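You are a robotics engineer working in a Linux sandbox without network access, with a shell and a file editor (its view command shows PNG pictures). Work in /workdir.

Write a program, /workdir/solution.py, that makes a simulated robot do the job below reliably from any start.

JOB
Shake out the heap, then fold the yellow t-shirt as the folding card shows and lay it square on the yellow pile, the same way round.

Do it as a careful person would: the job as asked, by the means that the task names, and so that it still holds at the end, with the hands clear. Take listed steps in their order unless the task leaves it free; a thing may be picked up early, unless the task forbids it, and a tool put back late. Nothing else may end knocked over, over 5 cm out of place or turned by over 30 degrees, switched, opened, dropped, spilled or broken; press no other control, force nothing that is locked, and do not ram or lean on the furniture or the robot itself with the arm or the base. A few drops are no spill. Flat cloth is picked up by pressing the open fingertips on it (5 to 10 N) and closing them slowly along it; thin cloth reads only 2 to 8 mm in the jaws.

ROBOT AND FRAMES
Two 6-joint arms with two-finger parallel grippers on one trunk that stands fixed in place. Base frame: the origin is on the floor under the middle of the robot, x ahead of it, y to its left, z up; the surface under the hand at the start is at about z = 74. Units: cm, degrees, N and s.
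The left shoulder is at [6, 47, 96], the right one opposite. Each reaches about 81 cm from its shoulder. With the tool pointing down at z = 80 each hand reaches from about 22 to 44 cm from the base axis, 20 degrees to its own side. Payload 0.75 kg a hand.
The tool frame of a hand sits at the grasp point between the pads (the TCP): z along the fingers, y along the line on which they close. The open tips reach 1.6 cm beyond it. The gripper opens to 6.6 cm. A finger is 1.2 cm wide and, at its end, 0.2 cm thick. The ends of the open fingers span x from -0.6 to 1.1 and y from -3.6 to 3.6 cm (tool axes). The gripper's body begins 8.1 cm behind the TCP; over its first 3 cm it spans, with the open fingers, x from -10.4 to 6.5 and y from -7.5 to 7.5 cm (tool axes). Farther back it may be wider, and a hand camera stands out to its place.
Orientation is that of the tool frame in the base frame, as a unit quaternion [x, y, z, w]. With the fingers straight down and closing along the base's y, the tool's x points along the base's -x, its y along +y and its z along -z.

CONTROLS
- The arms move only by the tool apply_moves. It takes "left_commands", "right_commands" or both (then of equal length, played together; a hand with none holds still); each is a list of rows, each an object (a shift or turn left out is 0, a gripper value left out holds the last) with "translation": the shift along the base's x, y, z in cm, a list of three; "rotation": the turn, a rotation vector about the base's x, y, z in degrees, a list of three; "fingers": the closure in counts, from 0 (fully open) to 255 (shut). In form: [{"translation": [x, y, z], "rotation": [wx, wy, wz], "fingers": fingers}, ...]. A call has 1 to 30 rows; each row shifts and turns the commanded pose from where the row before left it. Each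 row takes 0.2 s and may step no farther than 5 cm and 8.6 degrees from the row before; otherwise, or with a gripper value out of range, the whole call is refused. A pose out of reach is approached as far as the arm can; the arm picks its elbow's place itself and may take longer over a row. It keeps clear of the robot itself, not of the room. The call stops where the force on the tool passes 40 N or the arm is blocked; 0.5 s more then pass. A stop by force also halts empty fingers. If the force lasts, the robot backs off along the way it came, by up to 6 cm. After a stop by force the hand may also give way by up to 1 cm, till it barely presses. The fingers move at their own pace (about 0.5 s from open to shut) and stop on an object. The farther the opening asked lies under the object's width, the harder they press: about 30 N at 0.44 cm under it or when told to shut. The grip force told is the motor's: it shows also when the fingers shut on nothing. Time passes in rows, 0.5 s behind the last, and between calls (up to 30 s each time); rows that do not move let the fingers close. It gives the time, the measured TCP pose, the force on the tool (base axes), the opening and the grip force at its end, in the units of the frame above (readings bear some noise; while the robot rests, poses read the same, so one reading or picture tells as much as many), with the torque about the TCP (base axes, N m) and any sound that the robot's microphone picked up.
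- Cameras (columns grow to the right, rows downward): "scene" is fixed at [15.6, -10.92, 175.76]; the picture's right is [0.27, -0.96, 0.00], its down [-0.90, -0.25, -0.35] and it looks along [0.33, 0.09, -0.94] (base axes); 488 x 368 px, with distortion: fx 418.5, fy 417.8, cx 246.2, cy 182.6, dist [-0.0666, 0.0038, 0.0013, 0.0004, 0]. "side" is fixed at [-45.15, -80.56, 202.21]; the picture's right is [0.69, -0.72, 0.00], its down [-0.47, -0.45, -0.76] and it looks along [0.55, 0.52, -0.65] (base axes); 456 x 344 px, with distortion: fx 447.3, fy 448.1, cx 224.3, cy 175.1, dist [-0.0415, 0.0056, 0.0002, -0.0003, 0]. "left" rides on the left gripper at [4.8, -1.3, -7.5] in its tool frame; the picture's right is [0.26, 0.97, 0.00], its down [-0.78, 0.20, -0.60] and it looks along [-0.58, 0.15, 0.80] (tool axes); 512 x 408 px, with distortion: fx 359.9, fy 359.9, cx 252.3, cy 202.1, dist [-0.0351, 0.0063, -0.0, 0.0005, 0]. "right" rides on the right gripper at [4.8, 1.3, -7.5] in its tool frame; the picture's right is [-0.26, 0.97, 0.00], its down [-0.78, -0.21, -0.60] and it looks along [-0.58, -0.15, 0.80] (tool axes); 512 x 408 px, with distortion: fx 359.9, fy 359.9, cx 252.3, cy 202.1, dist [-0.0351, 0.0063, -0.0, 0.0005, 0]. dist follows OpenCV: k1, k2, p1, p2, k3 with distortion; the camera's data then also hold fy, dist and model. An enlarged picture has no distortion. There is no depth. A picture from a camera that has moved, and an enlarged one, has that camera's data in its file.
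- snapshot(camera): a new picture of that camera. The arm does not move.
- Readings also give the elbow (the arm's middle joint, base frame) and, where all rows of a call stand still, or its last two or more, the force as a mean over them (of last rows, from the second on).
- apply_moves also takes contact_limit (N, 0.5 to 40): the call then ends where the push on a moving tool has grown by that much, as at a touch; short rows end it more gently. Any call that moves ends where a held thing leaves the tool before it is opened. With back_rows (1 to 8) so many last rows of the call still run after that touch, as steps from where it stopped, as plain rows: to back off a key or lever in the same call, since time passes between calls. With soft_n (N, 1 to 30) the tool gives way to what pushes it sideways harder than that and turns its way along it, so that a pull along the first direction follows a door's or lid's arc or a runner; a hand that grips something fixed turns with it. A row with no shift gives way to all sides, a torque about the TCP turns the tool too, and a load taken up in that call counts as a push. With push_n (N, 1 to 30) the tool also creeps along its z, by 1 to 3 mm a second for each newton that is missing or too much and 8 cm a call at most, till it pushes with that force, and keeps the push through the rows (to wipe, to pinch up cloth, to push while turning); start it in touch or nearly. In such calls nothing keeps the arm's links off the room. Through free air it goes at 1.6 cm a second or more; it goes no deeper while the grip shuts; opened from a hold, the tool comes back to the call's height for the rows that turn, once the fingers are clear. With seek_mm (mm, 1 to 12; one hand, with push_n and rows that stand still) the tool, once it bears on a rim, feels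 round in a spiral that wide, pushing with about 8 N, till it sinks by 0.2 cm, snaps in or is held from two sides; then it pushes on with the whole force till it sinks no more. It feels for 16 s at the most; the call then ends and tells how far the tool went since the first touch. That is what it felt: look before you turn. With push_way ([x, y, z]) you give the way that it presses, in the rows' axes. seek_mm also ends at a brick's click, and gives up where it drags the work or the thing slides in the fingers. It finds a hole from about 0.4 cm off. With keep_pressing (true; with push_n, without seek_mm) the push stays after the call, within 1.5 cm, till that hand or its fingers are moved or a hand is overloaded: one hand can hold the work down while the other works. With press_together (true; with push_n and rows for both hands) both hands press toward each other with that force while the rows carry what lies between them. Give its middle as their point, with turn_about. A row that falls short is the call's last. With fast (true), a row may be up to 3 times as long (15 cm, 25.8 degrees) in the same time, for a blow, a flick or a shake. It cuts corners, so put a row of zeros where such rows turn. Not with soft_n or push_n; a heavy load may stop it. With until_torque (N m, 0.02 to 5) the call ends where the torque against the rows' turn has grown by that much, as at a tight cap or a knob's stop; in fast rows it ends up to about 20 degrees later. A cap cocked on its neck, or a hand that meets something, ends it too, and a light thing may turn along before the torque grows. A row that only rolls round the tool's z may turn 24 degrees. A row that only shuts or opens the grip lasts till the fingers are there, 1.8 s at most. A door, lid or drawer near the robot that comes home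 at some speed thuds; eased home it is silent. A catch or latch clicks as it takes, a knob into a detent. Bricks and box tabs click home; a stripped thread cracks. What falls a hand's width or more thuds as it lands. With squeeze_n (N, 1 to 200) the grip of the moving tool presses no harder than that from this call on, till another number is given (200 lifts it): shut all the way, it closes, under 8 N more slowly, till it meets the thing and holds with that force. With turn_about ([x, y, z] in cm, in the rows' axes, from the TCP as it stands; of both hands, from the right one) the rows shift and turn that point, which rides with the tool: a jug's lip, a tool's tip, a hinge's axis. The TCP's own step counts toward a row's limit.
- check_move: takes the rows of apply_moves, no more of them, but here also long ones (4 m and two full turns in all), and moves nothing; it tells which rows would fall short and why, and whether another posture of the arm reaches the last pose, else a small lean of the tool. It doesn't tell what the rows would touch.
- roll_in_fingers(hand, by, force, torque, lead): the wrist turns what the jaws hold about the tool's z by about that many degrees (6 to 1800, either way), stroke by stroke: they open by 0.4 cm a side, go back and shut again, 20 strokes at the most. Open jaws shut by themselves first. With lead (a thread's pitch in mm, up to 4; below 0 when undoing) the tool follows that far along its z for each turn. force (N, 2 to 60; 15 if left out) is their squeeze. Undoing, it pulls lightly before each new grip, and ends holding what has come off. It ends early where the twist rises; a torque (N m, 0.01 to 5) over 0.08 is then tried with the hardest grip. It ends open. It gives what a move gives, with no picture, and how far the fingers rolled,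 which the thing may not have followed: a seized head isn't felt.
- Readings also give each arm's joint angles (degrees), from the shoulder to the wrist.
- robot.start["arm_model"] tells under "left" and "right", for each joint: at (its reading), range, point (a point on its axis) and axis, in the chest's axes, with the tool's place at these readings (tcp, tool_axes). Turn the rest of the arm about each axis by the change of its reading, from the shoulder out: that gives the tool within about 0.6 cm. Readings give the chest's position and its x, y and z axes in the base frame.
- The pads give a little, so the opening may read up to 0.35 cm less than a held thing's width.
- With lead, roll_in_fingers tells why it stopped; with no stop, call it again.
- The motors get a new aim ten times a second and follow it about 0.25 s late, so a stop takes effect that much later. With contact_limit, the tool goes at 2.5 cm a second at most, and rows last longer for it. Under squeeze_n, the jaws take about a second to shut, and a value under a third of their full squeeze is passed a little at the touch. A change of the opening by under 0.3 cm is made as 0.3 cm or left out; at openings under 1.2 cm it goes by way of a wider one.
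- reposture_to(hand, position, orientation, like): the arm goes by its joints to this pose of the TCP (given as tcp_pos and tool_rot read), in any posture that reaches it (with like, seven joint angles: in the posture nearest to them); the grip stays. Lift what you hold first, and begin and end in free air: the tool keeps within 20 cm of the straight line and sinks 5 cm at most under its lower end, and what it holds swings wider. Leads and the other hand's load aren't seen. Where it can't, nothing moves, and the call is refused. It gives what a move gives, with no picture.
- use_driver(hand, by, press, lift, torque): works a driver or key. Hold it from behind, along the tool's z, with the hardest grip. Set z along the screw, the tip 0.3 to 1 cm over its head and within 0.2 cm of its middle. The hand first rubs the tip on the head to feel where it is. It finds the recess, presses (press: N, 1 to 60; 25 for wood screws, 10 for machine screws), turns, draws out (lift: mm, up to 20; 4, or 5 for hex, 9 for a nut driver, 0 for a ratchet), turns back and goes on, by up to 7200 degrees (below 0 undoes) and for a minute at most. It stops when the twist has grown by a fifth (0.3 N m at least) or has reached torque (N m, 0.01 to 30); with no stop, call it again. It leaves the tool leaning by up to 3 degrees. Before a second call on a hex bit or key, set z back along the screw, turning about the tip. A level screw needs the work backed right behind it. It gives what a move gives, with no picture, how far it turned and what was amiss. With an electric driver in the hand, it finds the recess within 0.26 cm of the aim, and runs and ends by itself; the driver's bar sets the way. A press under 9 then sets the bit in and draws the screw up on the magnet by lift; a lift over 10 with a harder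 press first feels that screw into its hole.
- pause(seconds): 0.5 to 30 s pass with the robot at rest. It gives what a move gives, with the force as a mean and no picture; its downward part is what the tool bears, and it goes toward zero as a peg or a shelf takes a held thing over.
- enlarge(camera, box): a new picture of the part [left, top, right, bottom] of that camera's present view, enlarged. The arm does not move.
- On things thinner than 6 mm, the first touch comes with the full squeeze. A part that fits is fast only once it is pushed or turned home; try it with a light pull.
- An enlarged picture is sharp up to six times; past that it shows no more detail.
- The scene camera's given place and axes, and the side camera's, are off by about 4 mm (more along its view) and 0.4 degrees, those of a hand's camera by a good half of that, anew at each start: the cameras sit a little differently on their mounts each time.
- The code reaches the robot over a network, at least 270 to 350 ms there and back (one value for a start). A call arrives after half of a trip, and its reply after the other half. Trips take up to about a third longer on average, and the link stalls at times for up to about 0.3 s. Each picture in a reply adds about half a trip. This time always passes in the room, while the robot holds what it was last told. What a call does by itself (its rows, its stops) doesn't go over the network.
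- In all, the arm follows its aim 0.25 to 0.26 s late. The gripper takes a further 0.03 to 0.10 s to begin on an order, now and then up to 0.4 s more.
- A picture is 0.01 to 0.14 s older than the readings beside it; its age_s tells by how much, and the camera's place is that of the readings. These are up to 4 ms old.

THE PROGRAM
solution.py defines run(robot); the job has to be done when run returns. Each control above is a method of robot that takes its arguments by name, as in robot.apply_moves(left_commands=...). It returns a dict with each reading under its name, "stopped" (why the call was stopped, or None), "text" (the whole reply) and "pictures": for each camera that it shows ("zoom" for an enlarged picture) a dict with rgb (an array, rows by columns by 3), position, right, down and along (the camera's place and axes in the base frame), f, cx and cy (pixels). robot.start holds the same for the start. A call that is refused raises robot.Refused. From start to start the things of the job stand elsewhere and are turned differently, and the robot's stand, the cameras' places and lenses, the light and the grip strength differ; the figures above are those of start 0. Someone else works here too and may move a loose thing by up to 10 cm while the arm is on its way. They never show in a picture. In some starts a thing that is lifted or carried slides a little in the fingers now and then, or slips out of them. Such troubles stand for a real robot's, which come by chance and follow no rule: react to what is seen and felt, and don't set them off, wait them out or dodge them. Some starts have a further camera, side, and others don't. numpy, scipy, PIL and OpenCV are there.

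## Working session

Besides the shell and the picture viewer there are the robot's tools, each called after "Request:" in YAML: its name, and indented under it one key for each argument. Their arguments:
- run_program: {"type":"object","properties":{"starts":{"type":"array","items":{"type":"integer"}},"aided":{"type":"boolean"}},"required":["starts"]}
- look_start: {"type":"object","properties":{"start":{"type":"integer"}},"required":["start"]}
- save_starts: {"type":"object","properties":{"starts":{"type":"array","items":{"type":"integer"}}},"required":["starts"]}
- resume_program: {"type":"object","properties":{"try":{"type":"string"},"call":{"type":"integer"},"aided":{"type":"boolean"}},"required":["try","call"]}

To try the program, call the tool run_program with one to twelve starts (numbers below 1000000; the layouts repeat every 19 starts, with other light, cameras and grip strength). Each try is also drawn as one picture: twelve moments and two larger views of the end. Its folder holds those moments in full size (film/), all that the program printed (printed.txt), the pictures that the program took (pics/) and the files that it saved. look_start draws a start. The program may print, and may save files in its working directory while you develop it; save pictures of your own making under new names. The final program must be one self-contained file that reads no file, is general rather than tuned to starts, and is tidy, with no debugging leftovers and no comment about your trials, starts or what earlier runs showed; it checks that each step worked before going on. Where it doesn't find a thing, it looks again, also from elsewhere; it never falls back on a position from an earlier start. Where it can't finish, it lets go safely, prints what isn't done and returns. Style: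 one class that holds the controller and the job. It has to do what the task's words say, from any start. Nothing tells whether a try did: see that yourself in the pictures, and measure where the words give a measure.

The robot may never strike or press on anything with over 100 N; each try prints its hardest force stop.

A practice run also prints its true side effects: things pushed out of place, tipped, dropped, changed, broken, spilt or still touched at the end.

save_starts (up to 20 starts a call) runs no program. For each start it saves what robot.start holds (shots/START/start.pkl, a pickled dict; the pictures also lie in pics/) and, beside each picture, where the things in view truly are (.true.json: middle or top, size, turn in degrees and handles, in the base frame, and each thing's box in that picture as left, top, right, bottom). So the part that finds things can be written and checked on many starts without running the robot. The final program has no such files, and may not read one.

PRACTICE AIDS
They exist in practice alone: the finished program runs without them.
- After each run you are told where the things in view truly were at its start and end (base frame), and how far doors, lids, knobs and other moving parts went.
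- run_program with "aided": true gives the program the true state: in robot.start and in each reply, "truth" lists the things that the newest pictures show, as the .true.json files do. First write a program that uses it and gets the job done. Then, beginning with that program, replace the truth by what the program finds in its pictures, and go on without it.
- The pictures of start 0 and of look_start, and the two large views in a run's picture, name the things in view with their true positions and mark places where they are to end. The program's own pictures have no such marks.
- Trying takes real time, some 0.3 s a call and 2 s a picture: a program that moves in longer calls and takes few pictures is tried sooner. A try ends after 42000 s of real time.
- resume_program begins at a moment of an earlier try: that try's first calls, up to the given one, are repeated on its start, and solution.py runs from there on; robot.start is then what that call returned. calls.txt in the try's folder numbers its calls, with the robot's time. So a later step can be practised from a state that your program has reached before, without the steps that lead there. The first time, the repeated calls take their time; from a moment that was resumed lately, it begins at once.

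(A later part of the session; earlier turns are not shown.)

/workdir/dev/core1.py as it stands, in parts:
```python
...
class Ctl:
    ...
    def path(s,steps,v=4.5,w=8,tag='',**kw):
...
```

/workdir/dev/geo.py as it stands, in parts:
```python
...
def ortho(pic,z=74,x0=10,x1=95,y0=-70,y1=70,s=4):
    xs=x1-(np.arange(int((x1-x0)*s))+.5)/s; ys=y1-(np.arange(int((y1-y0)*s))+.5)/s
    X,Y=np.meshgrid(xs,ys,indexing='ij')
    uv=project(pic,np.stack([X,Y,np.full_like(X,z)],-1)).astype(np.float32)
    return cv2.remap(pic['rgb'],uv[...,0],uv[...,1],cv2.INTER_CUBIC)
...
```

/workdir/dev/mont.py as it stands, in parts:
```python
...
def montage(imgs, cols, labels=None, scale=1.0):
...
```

```bash
cd /workdir; cat dev/e3.py; cat dev/geo.py; cat dev/mock.py; cat dev/mont.py
```

```text
def cloth(c,pic,pile):
    im=ortho(pic); f=chroma(im)
    m=(f>c.thr)|((f<0.0)&(im[...,2].astype(int)-im[...,1]>25))
    m&=~pile
    m&=(GRID[...,1]>c.ymin)&(GRID[...,0]<c.card_x)
    m=cv2.morphologyEx(m.astype(np.uint8),cv2.MORPH_CLOSE,disc(.6))
    m=cv2.morphologyEx(m,cv2.MORPH_OPEN,disc(.4))
    lab,n=ndimage.label(m); k=1+np.argmax(np.bincount(lab.ravel())[1:])
    return im,ndimage.binary_fill_holes(lab==k)
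def show(c,name,im,m,pts=()):
    im=im.copy(); cv2.drawContours(im,cv2.findContours(m.astype(np.uint8),0,1)[0],-1,(0,0,255),1)
    for p in pts: cv2.circle(im,tuple(int(v) for v in cell(p[:2])),3,(255,0,0),-1)
    t=c.truth()
    for p in t['own_corners'][:2]: cv2.circle(im,tuple(int(v) for v in cell(p[:2])),4,(0,160,0),1)
    for p in t['own_corners'][2:]: cv2.circle(im,tuple(int(v) for v in cell(p[:2])),4,(0,255,255),1)
    cv2.circle(im,tuple(int(v) for v in cell(t['neck'][:2])),4,(255,255,255),1)
    c.save(name,im)
def tip(m,origin,inset=1.8):
    P=GRID[m]; d=np.linalg.norm(P-origin[:2],axis=1); t=P[np.argmax(d)]
    near=P[np.linalg.norm(P-t,axis=1)<4]; u=unit(near.mean(0)-t)
    return t+u*inset,u,t
def grip_rot(c,h,p,u):
    """close across u where the arm can, leaning radially otherwise"""
    R=c.reach(h,at(p,75.5),most=46,limit=58)
    if R is None: return None
    lean=np.degrees(np.arccos(-R.apply(UP)[2])); a=c.az(h,p)
    if lean<1: return tool(a,0,wrap(bearing(u)-a,180))
    return R
def shake(c,hands,amp=12,n=3):
    top={h:c.cmd[h][0] for h in hands}; st=[]
    for i in range(n): st+=[{h:(top[h]-UP*amp,) for h in hands},{h:() for h in hands},{h:(top[h],) for h in hands},{h:() for h in hands}]
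    c.path(st,v=14.5,fast=True,tag='shake')
def run(robot):
    c=Ctl(robot)
    T={t['name']:t for t in robot.start['truth'][::-1]}
    pl=T['folded yellow t-shirt']; a=heading(pl['yaw'])[:2]; b=heading(pl['yaw']+90)[:2]; d=GRID-pl['centre'][:2]
    pile=(abs(d@a)<12.5)&(abs(d@b)<15)
    c.park()
    pic=c.snap(); f=chroma(ortho(pic))
    c.thr=.55*np.median(f[(abs(d@a)<9)&(abs(d@b)<11)])+.45*np.median(f[(abs(GRID[...,0]-50)<15)&(abs(GRID[...,1]+25)<8)])-.08
    c.ymin=T['malachite box']['centre'][1]+4 if 'malachite box' in T else -49
    c.card_x=72
    c.say('thr',c.thr,'ymin',c.ymin)
    work=[[22,18,74],[22,-48,74],[72,18,74],[72,-48,74]]
    im,m=cloth(c,pic,pile)
    origin=GRID[m].mean(0)
    for k in range(4):
        P=GRID[m]; ok=np.linalg.norm(GRID-c.S['right'][:2],axis=-1)<72
        g,u,t=tip(m&ok,origin,2.5 if k==0 else 1.8)
        show(c,'tip',im,m,[g])
        c.pinch({'right':(g,grip_rot(c,'right',g,u))})
        top=np.array([41,-13,146.]); mid=at((g+top[:2])/2,112)
        c.path([{'right':(c.cmd['right'][0]+UP*6,c.reach('right',c.cmd['right'][0]+UP*6,least=10)),'v':4},{'right':(mid,c.reach('right',mid,least=50))},{'right':(top,c.reach('right',top,least=94))}],v=10,w=20,fast=True,tag='lift')
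        shake(c,['right'],n=2)
        p1=np.array([43,-3,138.]); p2=np.array([41,-22,115.]); p3=np.array([40,c.ymin+5,93.])
        c.path([{'right':(p1,c.reach('right',p1,least=90))},{'right':(p2,c.reach('right',p2,least=60))},{'right':(p3,tool(40,35))}],v=4.9,w=8.5,tag='lay')
        im,m=cloth(c,c.zoom_on(work),pile)
        origin=c.pos('right')
        g,u,t=tip(m,origin)
        L=np.linalg.norm(at(t,74)-origin); c.say('length',L)
        if k>=1 and L>50 and grip_rot(c,'left',g,u) is not None: break
        p4=at(p3[:2]+[0,1],80)
        c.path([{'right':(p4,tool(20,15))},{'right':(None,None,0)}],v=3.5,tag='drop')
        c.park('right')
        im,m=cloth(c,c.zoom_on(work),pile)
    else:
        return
    show(c,'tip2',im,m,[g])
    c.pinch({'left':(g,grip_rot(c,'left',g,u))})
    half=(L+3)/2; ym=(c.ymin+pl['centre'][1]-11)/2+2
    def both(x,z,half,ymid,least=0):
        out={}
        for h,sg in(('left',1),('right',-1)):
            p=np.array([x,ymid+sg*half,z]); out[h]=(p,c.reach(h,p,least=least))
        return out
    c.path([{'left':(c.cmd['left'][0]+UP*6,c.reach('left',c.cmd['left'][0]+UP*6,least=10))},both(44,100,half-2,ym,30),both(46,122,half,ym,60)],v=8,w=16,fast=True,tag='raise')
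    shake(c,HANDS,n=2)
    c.snap(); c.snap('side')
    c.path([both(60,112,half,ym,55),both(52,96,half,ym,35),both(31,78,half,ym,0),{'left':(None,None,0),'right':(None,None,0)}],v=4.5,tag='lay2')
    c.park()
    im,m=cloth(c,c.zoom_on(work),pile); show(c,'end',im,m)
    c.log('end')
import numpy as np, cv2, pickle, json
def project(pic, P):
    P=np.asarray(P,float)
    d=P-np.asarray(pic['position'])
    z=d@np.asarray(pic['along']); x=d@np.asarray(pic['right'])/z; y=d@np.asarray(pic['down'])/z
    if pic.get('dist') is not None:
        k1,k2,p1,p2,k3=pic['dist']; r2=x*x+y*y; g=1+k1*r2+k2*r2*r2+k3*r2**3
        x,y=x*g+2*p1*x*y+p2*(r2+2*x*x), y*g+p1*(r2+2*y*y)+2*p2*x*y
    return np.stack([pic['f']*x+pic['cx'], pic.get('fy',pic['f'])*y+pic['cy']],-1)
def ortho(pic,z=74,x0=10,x1=95,y0=-70,y1=70,s=4):
    xs=x1-(np.arange(int((x1-x0)*s))+.5)/s; ys=y1-(np.arange(int((y1-y0)*s))+.5)/s
    X,Y=np.meshgrid(xs,ys,indexing='ij')
    uv=project(pic,np.stack([X,Y,np.full_like(X,z)],-1)).astype(np.float32)
    return cv2.remap(pic['rgb'],uv[...,0],uv[...,1],cv2.INTER_CUBIC)
def grid(im,x0=10,x1=95,y0=-70,y1=70,s=4,step=10):
    im=im.copy()
    for x in range(int(np.ceil(x0/step))*step,int(x1)+1,step):
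        r=int((x1-x)*s); 
        cv2.putText(im,str(x),(0,r),0,0.35,(255,0,0),1)
        for y in range(int(np.ceil(y0/step))*step,int(y1)+1,step):
            c=int((y1-y)*s); cv2.circle(im,(c,r),1,(255,0,0),-1)
    for y in range(int(np.ceil(y0/step))*step,int(y1)+1,step):
        cv2.putText(im,str(y),(int((y1-y)*s)-8,im.shape[0]-3),0,0.35,(255,0,0),1)
    return im
def load_pic(path):
    d=json.load(open(path[:-4]+'.json')); d['rgb']=cv2.imread(path)[:,:,::-1].copy(); return d
"""Kinematics-free stand-in for the robot, to catch plain errors before a real run."""
import pickle,sys,os,json,numpy as np,copy
from scipy.spatial.transform import Rotation as Rot
class Mock:
    class Refused(Exception): pass
    def __init__(s,start):
        s.start=pickle.load(open(f'/workdir/shots/{start}/start.pkl','rb'))
        s.start['truth']=json.load(open(f'/workdir/shots/{start}/pics/000_scene.true.json'))['things']
        s.r={k:copy.deepcopy(v) for k,v in s.start.items() if k!='pictures'}; s.r['pictures']={}
    def apply_moves(s,left_commands=None,right_commands=None,fast=False,**kw):
        if left_commands and right_commands: assert len(left_commands)==len(right_commands)
        s.r=dict(s.r)
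        for h,rows in(('left',left_commands),('right',right_commands)):
            if not rows: continue
            assert 1<=len(rows)<=30
            for row in rows:
                t=np.array(row.get('translation',[0,0,0])); w=np.array(row.get('rotation',[0,0,0]))
                assert np.linalg.norm(t)<=(15 if fast else 5) and np.linalg.norm(w)<=(25.8 if fast else 8.6),row
                s.r[h+'_tcp_pos']=np.round(s.r[h+'_tcp_pos']+t,3).tolist()
                s.r[h+'_tool_rot']=(Rot.from_rotvec(w,degrees=True)*Rot.from_quat(s.r[h+'_tool_rot'])).as_quat().tolist()
                if 'fingers' in row: assert 0<=row['fingers']<=255; s.r[h+'_gripper_width']=max(.3,6.6*(1-row['fingers']/255))
        s.r['time_s']=round(s.r['time_s']+.2*len(left_commands or right_commands)+.9,1)
        return s.r
    def snapshot(s,camera): return {'pictures':{camera:s.start['pictures'][camera]},'stopped':None,'text':''}
    def enlarge(s,camera,box): return {'pictures':{'zoom':s.start['pictures'][camera]},'stopped':None,'text':''}
    def pause(s,seconds): return s.r
if __name__=='__main__':
    os.makedirs('/workdir/tmp/mock',exist_ok=True); os.chdir('/workdir/tmp/mock')
    sys.path.insert(0,'/workdir'); import solution
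    solution.run(Mock(int(sys.argv[1])))
import cv2, numpy as np, sys
def montage(imgs, cols, labels=None, scale=1.0):
    h=max(i.shape[0] for i in imgs); w=max(i.shape[1] for i in imgs)
    rows=(len(imgs)+cols-1)//cols
    M=np.zeros((rows*h,cols*w,3),np.uint8)
    for k,i in enumerate(imgs):
        r,c=divmod(k,cols)
        M[r*h:r*h+i.shape[0],c*w:c*w+i.shape[1]]=i
        if labels: cv2.putText(M,str(labels[k]),(c*w+4,r*h+18),0,0.6,(0,0,255),2)
    if scale!=1: M=cv2.resize(M,None,fx=scale,fy=scale,interpolation=cv2.INTER_AREA)
    return M
if __name__=='__main__':
    out=sys.argv[1]; cols=int(sys.argv[2]); scale=float(sys.argv[3]); fs=sys.argv[4:]
    cv2.imwrite(out,montage([cv2.imread(f) for f in fs],cols,[f.split('/')[-1][:-4] for f in fs],scale))
```

```bash
cd /workdir; ls runs/006_start11 runs/006_start11/pics runs/006_start11/film; cat runs/006_start11/log.txt | cut -c1-220 | head -120
```

```text
runs/006_start11:
calls.txt
film
film.png
log.txt
pics
printed.txt
solution.py
v01_tip.png
v02_tip.png
v03_tip2.png
v04_end.png

runs/006_start11/film:
00_0s.png
01_3s.png
02_16s.png
03_22s.png
04_29s.png
05_35s.png
06_55s.png
07_62s.png
08_72s.png
09_78s.png
10_83s.png
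11_86s.png

runs/006_start11/pics:
000_left.json
000_left.png
000_right.json
000_right.png
000_scene.json
000_scene.png
000_side.json
000_side.png
002_scene.json
002_scene.png
011_zoom.json
011_zoom.png
015_zoom.json
015_zoom.png
025_zoom.json
025_zoom.png
033_scene.json
033_scene.png
034_side.json
034_side.png
038_zoom.json
038_zoom.png
[1] park wall 2 t 2.4  
     l [19.57, 61.51, 104.5] err [-0.43 -0.49  0.5 ] [-1. -1.  0.] F [-0.6, -1.1, -0.8] w 6.6 0.1 q [-48 -30   0 121   1  90  -1]
     r [19.86, -65.46, 103.98] err [-0.14  0.54 -0.02] [ 0. -0. -0.] F [-1.4, 1.3, -1.1] w 6.6 0.1 q [-53 -24   0 118   0  87   0]
     T [[48.3, -16.5, 74.1], [44.0, -11.0, 74.1], [48.2, 0.2, 74.1], [50.4, -8.1, 74.1]] neck [48.6, -8.8, 81.6] open 0.17 top 84.3
thr 0.5017373 ymin -58.6
!! beyond reach over right [45.8 -0.7 91.6] 59.5
[3] over wall 5 t 5.7  
     r [45.78, -0.87, 90.98] err [ 0.   -0.15 -0.6 ] [-0.  1. -0.] F [-3.7, -4.8, -0.8] w 4.01 0.0 q [49 54  0 33  0 84  0]
     T [[48.3, -16.5, 74.1], [44.0, -11.0, 74.1], [48.2, 0.2, 74.1], [50.4, -8.1, 74.1]] neck [48.6, -8.8, 81.6] open 0.17 top 84.3
[4] down wall 8 t 7.3  
     r [45.69, -0.91, 77.18] err [-0.09 -0.19 -0.2 ] [ 0.  0. -0.] F [-0.1, 0.3, 0.4] w 4.01 0.0 q [49 59  0 49  0 62  0]
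     T [[48.3, -16.5, 74.1], [44.0, -11.0, 74.1], [48.2, 0.2, 74.1], [50.4, -8.1, 74.1]] neck [48.6, -8.8, 81.6] open 0.17 top 84.2
[5] pinch wall 244 t 16.1  
     r [45.79, -0.42, 76.04] err [ 0.    0.3  -1.34] [ 1. -0. -0.] F [-0.5, -0.3, 6.7] w 0.82 4.8 q [49 61  0 48  0 60  0]
     T [[48.3, -16.5, 74.1], [44.0, -11.0, 74.1], [47.3, 1.5, 74.3], [50.4, -8.1, 74.1]] neck [48.8, -8.2, 80.6] open 0.17 top 84.1
[6] lift wall 326 t 19.1  
     r [41.61, -12.24, 145.62] err [ 0.61  0.76 -0.38] [-1.  1.  1.] F [-2.6, -1.4, -3.2] w 0.78 3.6 q [44  1  0 51  2 35 -1]
     T [[40.9, -11.1, 96.5], [48.0, -10.1, 114.2], [42.1, -9.1, 147.5], [42.9, -15.5, 97.9]] neck [48.7, -9.6, 121.5] open 0.09 top 148.3
[7] shake wall 383 t 22.2  
     r [41.43, -12.33, 145.77] err [ 0.43  0.67 -0.23] [-0.  1.  1.] F [-1.5, -1.6, -3.6] w 0.75 3.3 q [44  0  0 51  1 35  0]
     T [[41.6, -11.5, 96.5], [47.8, -8.8, 114.4], [41.7, -9.1, 147.9], [44.6, -14.5, 98.0]] neck [48.0, -8.2, 121.7] open 0.09 top 148.5
[8] lay wall 462 t 26.6  
     r [39.77, -52.73, 93.5] err [-0.23  0.87  0.5 ] [2. 1. 0.] F [-0.7, -0.1, 0.1] w 0.75 3.3 q [-28  -4   0 128  44  52 -94]
     T [[38.2, -14.2, 74.2], [44.6, -30.2, 75.4], [41.1, -50.0, 91.4], [39.3, -19.8, 74.1]] neck [43.8, -43.0, 74.2] open 0.26 top 93.3
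length 43.383635163503754
[10] drop wall 545 t 29.3  
     r [39.84, -52.3, 80.65] err [-0.16  0.3   0.65] [ 1. -0. -0.] F [0.4, 0.1, 0.8] w 6.56 0.1 q [-14  12   0 132  22  25 -53]
     T [[38.2, -14.3, 74.2], [44.6, -30.2, 75.4], [42.4, -51.9, 77.4], [39.3, -19.8, 74.1]] neck [43.9, -42.9, 74.2] open 0.29 top 79.4
[11] park wall 552 t 31.3  
     r [20.09, -65.3, 103.85] err [ 0.09  0.7  -0.15] [ 1. -0.  1.] F [-0.2, -1.1, -1.3] w 6.56 0.1 q [-53 -24   0 118   1  87   0]
     T [[38.2, -14.3, 74.2], [44.6, -30.2, 75.4], [42.4, -51.9, 77.4], [39.3, -19.8, 74.1]] neck [43.9, -42.9, 74.2] open 0.29 top 79.4
[13] over wall 555 t 33.8  
     r [38.55, -16.41, 91.63] err [-0.35 -0.68  0.03] [ 0.  1. -0.] F [-2.3, -0.7, -1.1] w 4.05 0.0 q [43 22  0 88  0 71  0]
     T [[38.2, -14.3, 74.2], [44.6, -30.2, 75.4], [42.4, -51.9, 77.4], [39.3, -19.8, 74.1]] neck [43.9, -42.9, 74.2] open 0.29 top 79.4
[14] down wall 556 t 35.5  
     r [39.08, -15.8, 78.05] err [ 0.18 -0.07  0.65] [ 1. -0. -0.] F [0.0, -0.1, 0.6] w 4.05 0.0 q [43 35  0 94  0 50  0]
     T [[38.2, -14.3, 74.2], [44.6, -30.2, 75.4], [42.4, -51.9, 77.4], [39.3, -19.8, 74.1]] neck [43.9, -42.9, 74.2] open 0.29 top 79.4
[15] pinch wall 838 t 48.9  
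     r [39.06, -15.79, 75.9] err [ 0.15 -0.06 -1.5 ] [ 1. -0. -0.] F [0.4, -1.6, 7.4] w 0.37 6.7 q [43 38  0 95  0 47  0]
     T [[39.0, -14.9, 74.2], [44.5, -30.1, 75.4], [42.4, -51.9, 77.3], [39.3, -19.8, 74.1]] neck [43.9, -42.9, 74.2] open 0.29 top 79.3
[16] lift wall 907 t 51.8  
     r [41.34, -12.62, 145.57] err [ 0.34  0.38 -0.43] [-1.  1.  0.] F [-1.9, -2.4, -3.9] w 0.37 6.1 q [44  0  0 52  1 35 -1]
     T [[41.7, -10.7, 146.3], [39.3, -15.3, 116.3], [50.1, -4.9, 92.4], [50.8, -20.7, 109.8]] neck [38.7, -5.2, 97.1] open 0.12 top 147.2
[17] shake wall 962 t 54.9  
     r [41.57, -12.36, 145.2] err [ 0.57  0.64 -0.8 ] [-0.  1.  0.] F [-2.3, -1.6, -3.6] w 0.37 6.3 q [44  0  0 53  0 34  0]
     T [[41.9, -10.4, 145.9], [39.2, -17.0, 116.2], [49.2, -9.0, 91.6], [49.2, -15.4, 107.3]] neck [41.7, -6.9, 96.4] open 0.09 top 146.9
[18] lay wall 1058 t 59.3  
     r [39.4, -52.78, 93.09] err [-0.6   0.82  0.09] [ 2.  1. -0.] F [-1.5, 0.6, -0.1] w 0.37 6.2 q [-29  -4   0 129  44  52 -96]
     T [[39.2, -52.0, 91.0], [39.3, -35.0, 74.2], [49.0, -5.4, 76.1], [46.3, -26.9, 74.1]] neck [33.7, -14.5, 75.0] open 0.32 top 92.7
length 52.311036120497555
[20] over wall 1113 t 62.4  
     l [48.56, -5.73, 91.06] err [ 0.07  0.41 -0.27] [-0.  1. -0.] F [-3.3, 4.0, 0.3] w 4.01 0.0 q [51 51  0 44  2 52 -1]
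     T [[39.2, -52.2, 90.8], [39.3, -35.0, 74.2], [49.1, -5.4, 76.0], [46.3, -26.9, 74.1]] neck [33.8, -14.5, 75.0] open 0.32 top 92.5
[21] down wall 1139 t 64.0  
     l [48.67, -5.92, 77.47] err [0.18 0.22 0.34] [-0.  1. -0.] F [0.6, -0.1, 0.2] w 4.01 0.0 q [51 61  0 51  2 35 -2]
     T [[39.2, -52.2, 90.9], [39.3, -35.0, 74.2], [49.1, -5.4, 76.0], [46.3, -26.9, 74.1]] neck [33.8, -14.5, 75.0] open 0.32 top 92.5
[22] pinch wall 1347 t 72.4  
     l [48.4, -6.6, 75.13] err [-0.09 -0.46 -2.  ] [-1.  1. -0.] F [-3.8, 3.3, 7.2] w 0.31 6.2 q [51 64  0 50  3 32 -2]
     T [[39.3, -52.3, 90.9], [39.3, -35.0, 74.2], [49.8, -6.1, 75.5], [46.3, -26.9, 74.1]] neck [33.8, -14.4, 75.1] open 0.32 top 92.6
[23] raise wall 1401 t 74.8  
     l [46.25, 4.11, 120.12] err [ 0.25 -1.5  -1.88] [ 1.  2. -1.] F [0.3, -1.2, -1.1] w 0.27 5.3 q [46 14  0 63  2 46 -1]
     r [45.84, -49.2, 120.86] err [-0.16  0.51 -1.14] [0. 2. 1.] F [0.7, 0.2, -1.5] w 0.37 6.5 q [ -3 -24   0 103   0  42   0]
     T [[47.2, -48.8, 120.7], [43.7, -29.4, 97.3], [46.9, 4.5, 120.9], [48.2, -33.8, 85.4]] neck [48.9, -8.1, 96.3] open 0.17 top 121.8
[24] shake wall 1445 t 77.4  
     l [45.84, 4.75, 121.31] err [-0.16 -0.86 -0.69] [ 0.  1. -1.] F [-1.3, 2.1, -2.9] w 0.27 5.7 q [46 12  0 64  2 45 -1]
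     r [45.97, -49.0, 121.61] err [-0.03  0.71 -0.39] [1. 1. 0.] F [-1.6, 0.9, -2.3] w 0.37 6.9 q [ -2 -24   0 102  -2  42   2]
     T [[47.3, -48.6, 121.5], [43.2, -28.8, 98.5], [46.5, 5.1, 122.1], [47.2, -33.1, 86.4]] neck [48.4, -7.5, 97.4] open 0.17 top 122.6
[27] lay2 wall 1555 t 82.7  
     l [30.84, 5.02, 78.29] err [-0.16 -0.59  0.29] [-1.  1.  0.] F [-0.7, -0.3, 0.4] w 6.6 0.1 q [59 40  0 84  2 56 -1]
     r [31.02, -49.33, 78.68] err [0.02 0.38 0.68] [ 0. -1.  0.] F [-0.1, -0.1, 1.1] w 6.6 0.1 q [ -6   8   0 142   1  29  -1]
     T [[27.3, -49.6, 74.2], [44.4, -28.3, 74.1], [31.0, 5.0, 75.1], [62.6, -35.6, 74.4]] neck [55.5, -9.3, 74.2] open 0.67 top 76.9
[28] park wall 1561 t 85.2  
     l [19.88, 61.34, 104.04] err [-0.12 -0.66  0.04] [-1. -1. -0.] F [-0.4, -0.9, -1.1] w 6.6 0.1 q [-47 -30   0 122   1  88   0]
     r [19.78, -65.39, 104.21] err [-0.22  0.61  0.21] [ 0. -0.  0.] F [-0.5, 1.5, -1.0] w 6.6 0.2 q [-54 -24   0 117   0  87   0]
     T [[27.3, -49.6, 74.2], [44.4, -28.3, 74.1], [31.0, 5.0, 75.1], [62.6, -35.6, 74.4]] neck [55.5, -9.3, 74.2] open 0.67 top 76.9
[29] end wall 1562 t 85.2  
     l [19.88, 61.34, 104.04] err [-0.12 -0.66  0.04] [-1. -1. -0.] F [-0.4, -0.9, -1.1] w 6.6 0.1 q [-47 -30   0 122   1  88   0]
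     r [19.78, -65.39, 104.21] err [-0.22  0.61  0.21] [ 0. -0.  0.] F [-0.5, 1.5, -1.0] w 6.6 0.2 q [-54 -24   0 117   0  87   0]
     T [[27.3, -49.6, 74.2], [44.4, -28.3, 74.1], [31.0, 5.0, 75.1], [62.6, -35.6, 74.4]] neck [55.5, -9.3, 74.2] open 0.67 top 76.9
```

View /workdir/start0/pics/000_scene.png

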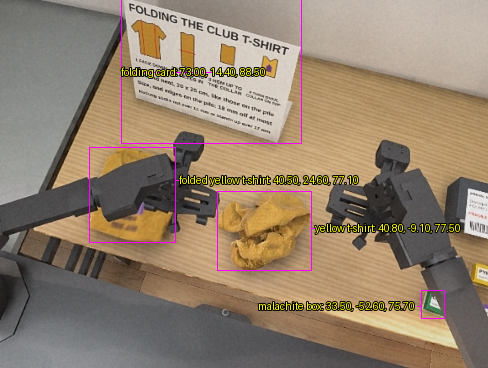

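```bash
cd /workdir; python3 dev/mont.py tmp/a.png 2 1.0 runs/006_start11/v04_end.png runs/006_start9/v0*_end.png runs/006_start11/v03_tip2.png runs/006_start11/v02_tip.png; ls tmp | head -80
```

```text
a.png
m1.png
m2.png
mock
```

View /workdir/tmp/a.png

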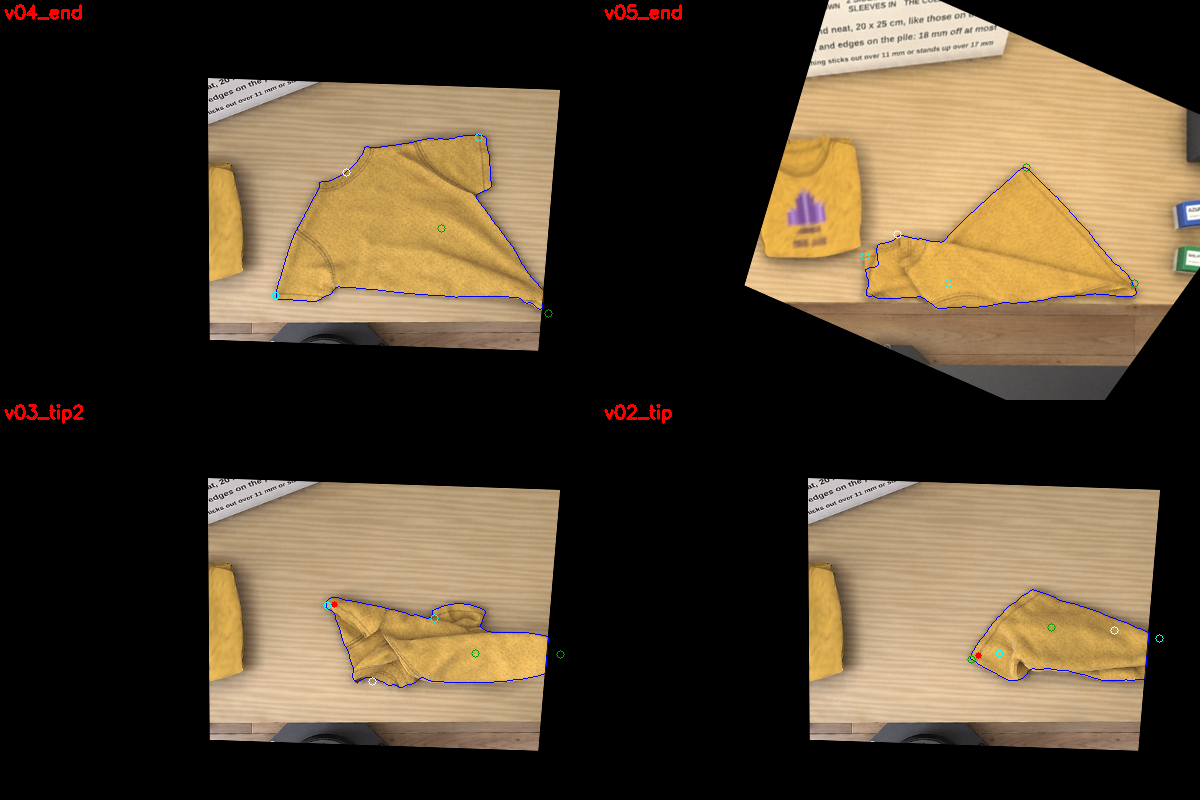

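View /workdir/runs/006_start11/film.png

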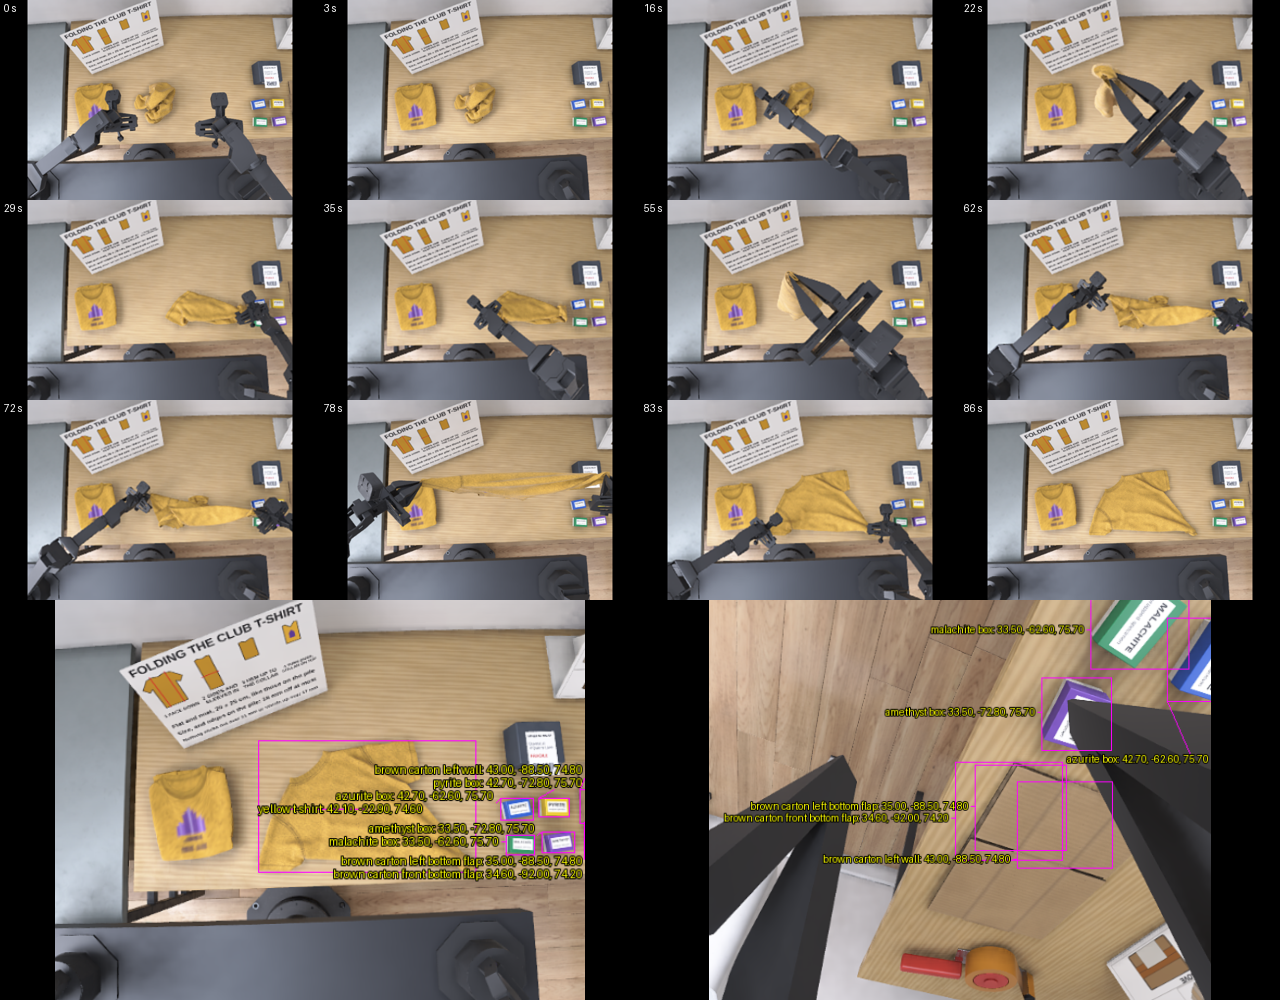

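```bash
cd /workdir; for s in 0 3 6 9 27; do echo == $s; grep -A3 -E "^\[[0-9]+\] (shake|lay )" runs/006_start$s/log.txt | grep -E "^\[|  T |length" | cut -c1-170 | sed 's/wall.*//' | paste -sd' ' | sed 's/ \[\([0-9]*\)\] /\n/g'; done
python3 - <<'E'
import json,glob,pickle
for s in range(19):
    T={}
    for cam in('scene','side'):
        for t in json.load(open(f'shots/{s}/pics/000_{cam}.true.json'))['things'][::-1]: T[t['name']]=t
    p=T['folded yellow t-shirt']; h=T['yellow t-shirt']; c=T.get('folding card')
    bx=[(round(t['centre'][0]),round(t['centre'][1])) for n,t in T.items() if n in('malachite box','azurite box')]
    oth=[(n,round(t['centre'][0]),round(t['centre'][1])) for n,t in T.items() if 'feeder' in n][:1]
    print(s,'pile',p['centre'][:2],p['yaw'],'heap',h['centre'][:2],'card',c and (c['centre'][:2],c['yaw']),bx,oth)
E
```

```text
== 0
[7] shake       T [[45.5, -13.6, 108.0], [40.0, -10.4, 106.8], [39.1, -9.0, 118.0], [49.6, -11.7, 123.6]] neck [43.5, -7.2, 135.6] open 0.11 top 145.9
lay       T [[43.2, -25.2, 74.2], [34.8, -20.7, 74.9], [36.4, -29.3, 78.3], [43.7, -43.0, 74.1]] neck [41.7, -40.5, 82.5] open 0.18 top 93.3 length 30.31829975443874
shake       T [[40.9, -17.7, 115.5], [41.7, -13.4, 146.9], [37.8, -15.5, 108.1], [44.4, -7.0, 92.1]] neck [44.8, -12.9, 97.9] open 0.11 top 147.5
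lay       T [[39.1, -34.7, 74.3], [41.8, -43.4, 95.0], [36.7, -26.5, 74.1], [43.0, -1.3, 75.3]] neck [45.8, -20.0, 74.2] open 0.35 top 95.0 length 46.540540392221494
shake       T [[42.1, -7.1, 107.5], [38.5, -6.7, 92.0], [46.3, -9.6, 100.9], [46.6, -11.5, 146.1]] neck [45.3, -15.0, 128.2] open 0.12 top 148.5
lay       T [[42.1, -18.1, 75.1], [45.0, -15.3, 74.2], [44.9, -21.0, 74.1], [44.2, -43.6, 90.6]] neck [45.7, -38.7, 77.0] open 0.26 top 94.5 length 40.19210494612095
shake       T [[47.0, -6.0, 112.7], [47.5, -6.8, 134.3], [49.6, -16.5, 123.8], [35.4, -4.4, 99.5]] neck [46.4, -18.7, 111.4] open 0.12 top 146.8
lay       T [[44.3, -22.7, 74.2], [44.7, -39.4, 80.1], [41.9, -43.6, 74.1], [35.0, -14.4, 74.1]] neck [41.0, -32.3, 74.2] open 0.22 top 94.2 length 37.44813613519371
== 3
[7] shake       T [[45.4, -9.4, 114.3], [40.8, -10.6, 114.0], [38.9, -6.0, 124.7], [47.6, -12.4, 126.2]] neck [42.7, -5.0, 142.1] open 0.11 top 148.6
lay       T [[42.1, -28.1, 74.5], [37.3, -28.9, 74.2], [35.8, -36.3, 76.6], [44.7, -41.9, 74.1]] neck [42.6, -36.0, 88.3] open 0.14 top 97.6 length 25.803383499068484
shake       T [[50.9, -8.4, 115.0], [46.0, -11.5, 142.1], [48.4, -14.0, 105.8], [34.9, -8.4, 91.6]] neck [42.7, -12.2, 96.4] open 0.13 top 145.5
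lay       T [[52.0, -27.5, 74.5], [43.7, -43.1, 89.3], [46.7, -24.0, 74.1], [33.1, -6.6, 74.1]] neck [45.2, -16.1, 75.5] open 0.33 top 93.1 length 43.5822785085865
shake       T [[43.0, -15.6, 107.1], [37.5, -16.2, 90.6], [45.8, -12.2, 93.5], [43.8, -12.1, 146.5]] neck [45.5, -19.6, 119.1] open 0.11 top 147.2
lay       T [[43.0, -22.8, 75.6], [37.9, -14.4, 74.2], [45.4, -9.5, 74.1], [42.5, -42.5, 93.1]] neck [48.2, -32.7, 74.2] open 0.26 top 94.4 length 40.96990358787777
shake       T [[44.5, -9.1, 92.5], [44.9, -3.4, 110.8], [43.1, -11.0, 145.4], [46.1, -16.4, 94.4]] neck [44.5, -6.8, 119.9] open 0.09 top 147.4
lay       T [[47.6, -10.6, 74.2], [42.6, -19.8, 77.9], [41.7, -42.1, 92.6], [45.8, -17.6, 74.1]] neck [42.7, -30.6, 78.7] open 0.24 top 95.4 length 39.050199743407205
== 6
[7] shake       T [[41.4, -13.6, 106.9], [39.3, -16.8, 106.3], [39.2, -6.5, 117.4], [48.4, -12.4, 121.1]] neck [44.1, -9.3, 132.5] open 0.11 top 144.8
lay       T [[37.8, -21.8, 74.9], [36.9, -23.1, 74.2], [38.5, -26.6, 76.8], [41.9, -37.2, 74.9]] neck [39.7, -43.4, 79.2] open 0.17 top 92.4 length 29.510684505785363
shake       T [[42.5, -11.5, 147.8], [37.9, -17.3, 122.1], [46.1, -9.7, 93.6], [41.4, -13.6, 108.0]] neck [37.0, -6.8, 96.5] open 0.08 top 148.2
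lay       T [[41.9, -42.4, 93.1], [41.0, -39.7, 74.2], [45.9, -10.4, 75.9], [40.9, -26.5, 74.1]] neck [37.3, -11.3, 74.2] open 0.28 top 95.1 length 41.692111963775595
shake       T [[38.3, -6.7, 93.0], [44.1, -9.7, 99.2], [45.9, -15.4, 126.4], [47.5, -9.2, 113.7]] neck [43.6, -10.2, 142.2] open 0.07 top 147.2
lay       T [[36.1, -10.1, 74.2], [42.1, -20.8, 74.3], [41.2, -45.5, 74.1], [45.2, -24.4, 78.7]] neck [41.8, -42.9, 88.9] open 0.22 top 94.7 length 38.43483055771158
shake       T [[41.5, -11.5, 147.9], [36.7, -13.6, 116.1], [47.9, -12.1, 90.4], [49.1, -12.4, 108.9]] neck [39.9, -13.4, 97.5] open 0.09 top 147.9
lay       T [[41.2, -41.5, 93.9], [36.6, -22.1, 76.1], [45.5, -3.2, 75.2], [49.7, -25.5, 74.1]] neck [43.6, -14.8, 75.2] open 0.27 top 93.9 length 44.92964500193608
== 9
[7] shake       T [[50.7, -17.1, 74.1], [46.2, -11.8, 74.1], [50.0, -0.3, 74.2], [52.5, -8.7, 74.1]] neck [51.5, -9.5, 81.3] open 0.18 top 83.7
lay       T [[50.7, -17.1, 74.1], [46.2, -11.8, 74.1], [50.0, -0.3, 74.2], [52.5, -8.7, 74.1]] neck [51.5, -9.5, 81.3] open 0.18 top 83.7 length 53.47933993609121
shake       T [[42.6, -10.0, 96.2], [49.1, -6.3, 114.4], [44.2, -10.4, 147.0], [45.3, -13.1, 97.3]] neck [50.6, -7.6, 121.9] open 0.08 top 147.7
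lay       T [[39.5, -15.1, 74.2], [47.3, -26.7, 77.0], [42.8, -44.7, 93.4], [41.5, -20.3, 74.1]] neck [44.9, -37.7, 74.2] open 0.2 top 94.7 length 38.453703332709054
shake       T [[43.8, -9.5, 146.0], [37.2, -8.1, 113.4], [42.8, -19.7, 89.7], [38.7, -12.1, 107.2]] neck [46.3, -6.7, 96.0] open 0.1 top 146.8
lay       T [[42.8, -44.9, 92.8], [40.5, -20.4, 77.3], [49.2, -5.6, 74.1], [41.1, -16.8, 76.0]] neck [51.7, -6.8, 75.6] open 0.3 top 93.4 length 50.400477180280745
shake       T [[50.3, -46.8, 120.8], [50.7, -26.2, 94.6], [48.1, 4.4, 115.7], [46.7, -10.6, 119.4]] neck [52.6, 0.5, 113.8] open 0.21 top 122.5
== 27
[7] shake       T [[41.8, -8.6, 96.9], [48.4, -12.1, 115.0], [43.1, -9.8, 148.5], [41.6, -12.9, 98.1]] neck [49.2, -13.8, 122.6] open 0.08 top 149.1
lay       T [[38.4, -11.8, 74.2], [42.2, -26.8, 74.9], [42.1, -41.0, 92.1], [38.3, -17.7, 74.1]] neck [39.5, -40.0, 74.2] open 0.24 top 94.2 length 37.63676659863331
shake       T [[42.0, -11.3, 147.1], [44.2, -17.2, 114.3], [37.2, -18.2, 90.1], [42.6, -8.6, 108.2]] neck [44.8, -10.5, 97.4] open 0.09 top 147.6
lay       T [[41.3, -42.4, 92.6], [40.6, -35.5, 74.2], [42.1, -5.0, 74.1], [40.0, -17.8, 75.3]] neck [44.7, -11.6, 74.8] open 0.34 top 93.4 length 46.524945996744584
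shake       T [[40.0, -9.2, 92.0], [45.2, -14.4, 106.4], [46.3, -10.9, 143.2], [46.6, -12.0, 103.0]] neck [48.7, -9.8, 131.1] open 0.08 top 147.6
lay       T [[42.5, -3.9, 74.8], [41.2, -22.0, 74.6], [42.8, -44.9, 89.0], [44.5, -21.5, 74.3]] neck [44.9, -42.0, 79.5] open 0.27 top 94.1 length 44.717302020582586
shake       T [[42.9, -12.1, 145.2], [48.9, -14.2, 119.0], [41.8, -14.4, 93.3], [44.3, -8.2, 107.6]] neck [44.6, -8.0, 98.3] open 0.1 top 147.7
lay       T [[40.5, -44.2, 91.8], [42.1, -36.3, 74.2], [42.3, -14.6, 74.1], [45.9, -17.6, 78.4]] neck [44.1, -13.0, 74.2] open 0.29 top 93.9 length 40.61110316157392
0 pile [40.5, 24.6] -85.0 heap [40.8, -9.1] card ([73.0, 14.4], -95.0) [(43, -53), (34, -53)] []
1 pile [46.7, 21.5] -80.0 heap [46.6, -0.7] card None [] []
2 pile [51.0, 27.2] -73.0 heap [42.2, -2.9] card None [(43, -53), (34, -53)] []
3 pile [40.7, 22.7] -85.0 heap [44.9, -8.4] card None [] []
4 pile [37.4, 36.2] -85.0 heap [39.3, -1.8] card ([67.6, 3.0], -74.0) [] []
5 pile [46.2, 42.4] -90.0 heap [41.0, 1.0] card ([79.0, 29.4], -98.0) [(43, -43), (34, -43)] []
6 pile [43.3, 25.6] -87.0 heap [47.6, -6.5] card None [] []
7 pile [52.7, 39.7] -100.0 heap [44.1, 7.4] card None [(38, -38)] []
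8 pile [44.0, 32.8] -76.0 heap [35.3, -5.7] card ([75.4, 21.9], -87.0) [] []
9 pile [50.2, 18.7] -83.0 heap [48.5, -10.9] card None [(48, -58), (38, -58)] []
10 pile [46.0, 30.7] -66.0 heap [38.4, -1.9] card None [(28, -48), (38, -48)] [('label feeder', 54, -53)]
11 pile [44.8, 21.5] -81.0 heap [46.3, -10.3] card ([76.3, 7.4], -70.0) [(43, -63), (34, -63)] []
12 pile [39.4, 39.2] -90.0 heap [43.2, 12.0] card ([70.9, 28.2], -97.0) [(28, -38), (38, -38)] []
13 pile [37.8, 33.4] -35.0 heap [54.0, 15.1] card ([65.2, 48.2], -33.0) [] []
14 pile [46.1, 20.3] -83.0 heap [48.4, -2.7] card None [(48, -58)] [('label feeder', 64, -63)]
15 pile [38.8, 27.7] -84.0 heap [42.9, -1.2] card None [(38, -48)] []
16 pile [44.1, 31.8] -83.0 heap [49.2, 9.1] card ([73.7, 20.7], -101.0) [(43, -43), (34, -43)] []
17 pile [38.4, 34.9] -100.0 heap [39.3, -3.4] card ([69.3, 21.8], -77.0) [(38, -48), (28, -48)] []
18 pile [47.5, 33.4] -112.0 heap [39.7, 5.2] card None [] []
```

```bash
cd /workdir; python3 - <<'E'
import sys; sys.path.insert(0,'dev')
from geo import *; from mont import montage
ims=[]
for s in range(19):
    st=pickle.load(open(f'shots/{s}/start.pkl','rb'))
    im=ortho(st['pictures']['scene'],74,10,100,-75,65,s=2.6)
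    im=np.ascontiguousarray(im)
    f=lambda x,y:(int((65-y)*2.6),int((100-x)*2.6))
    for sy in(47,-47): cv2.circle(im,f(6,sy),int(72*2.6),(0,0,255),1)
    for x in range(20,100,10):
        for y in range(-70,61,10): cv2.circle(im,f(x,y),1,(255,0,0) if y else (0,255,0),-1)
    ims.append(im[:,:,::-1])
cv2.imwrite('tmp/a.png',montage(ims,4,list(range(19))))
E
```

```text
(no output)
```

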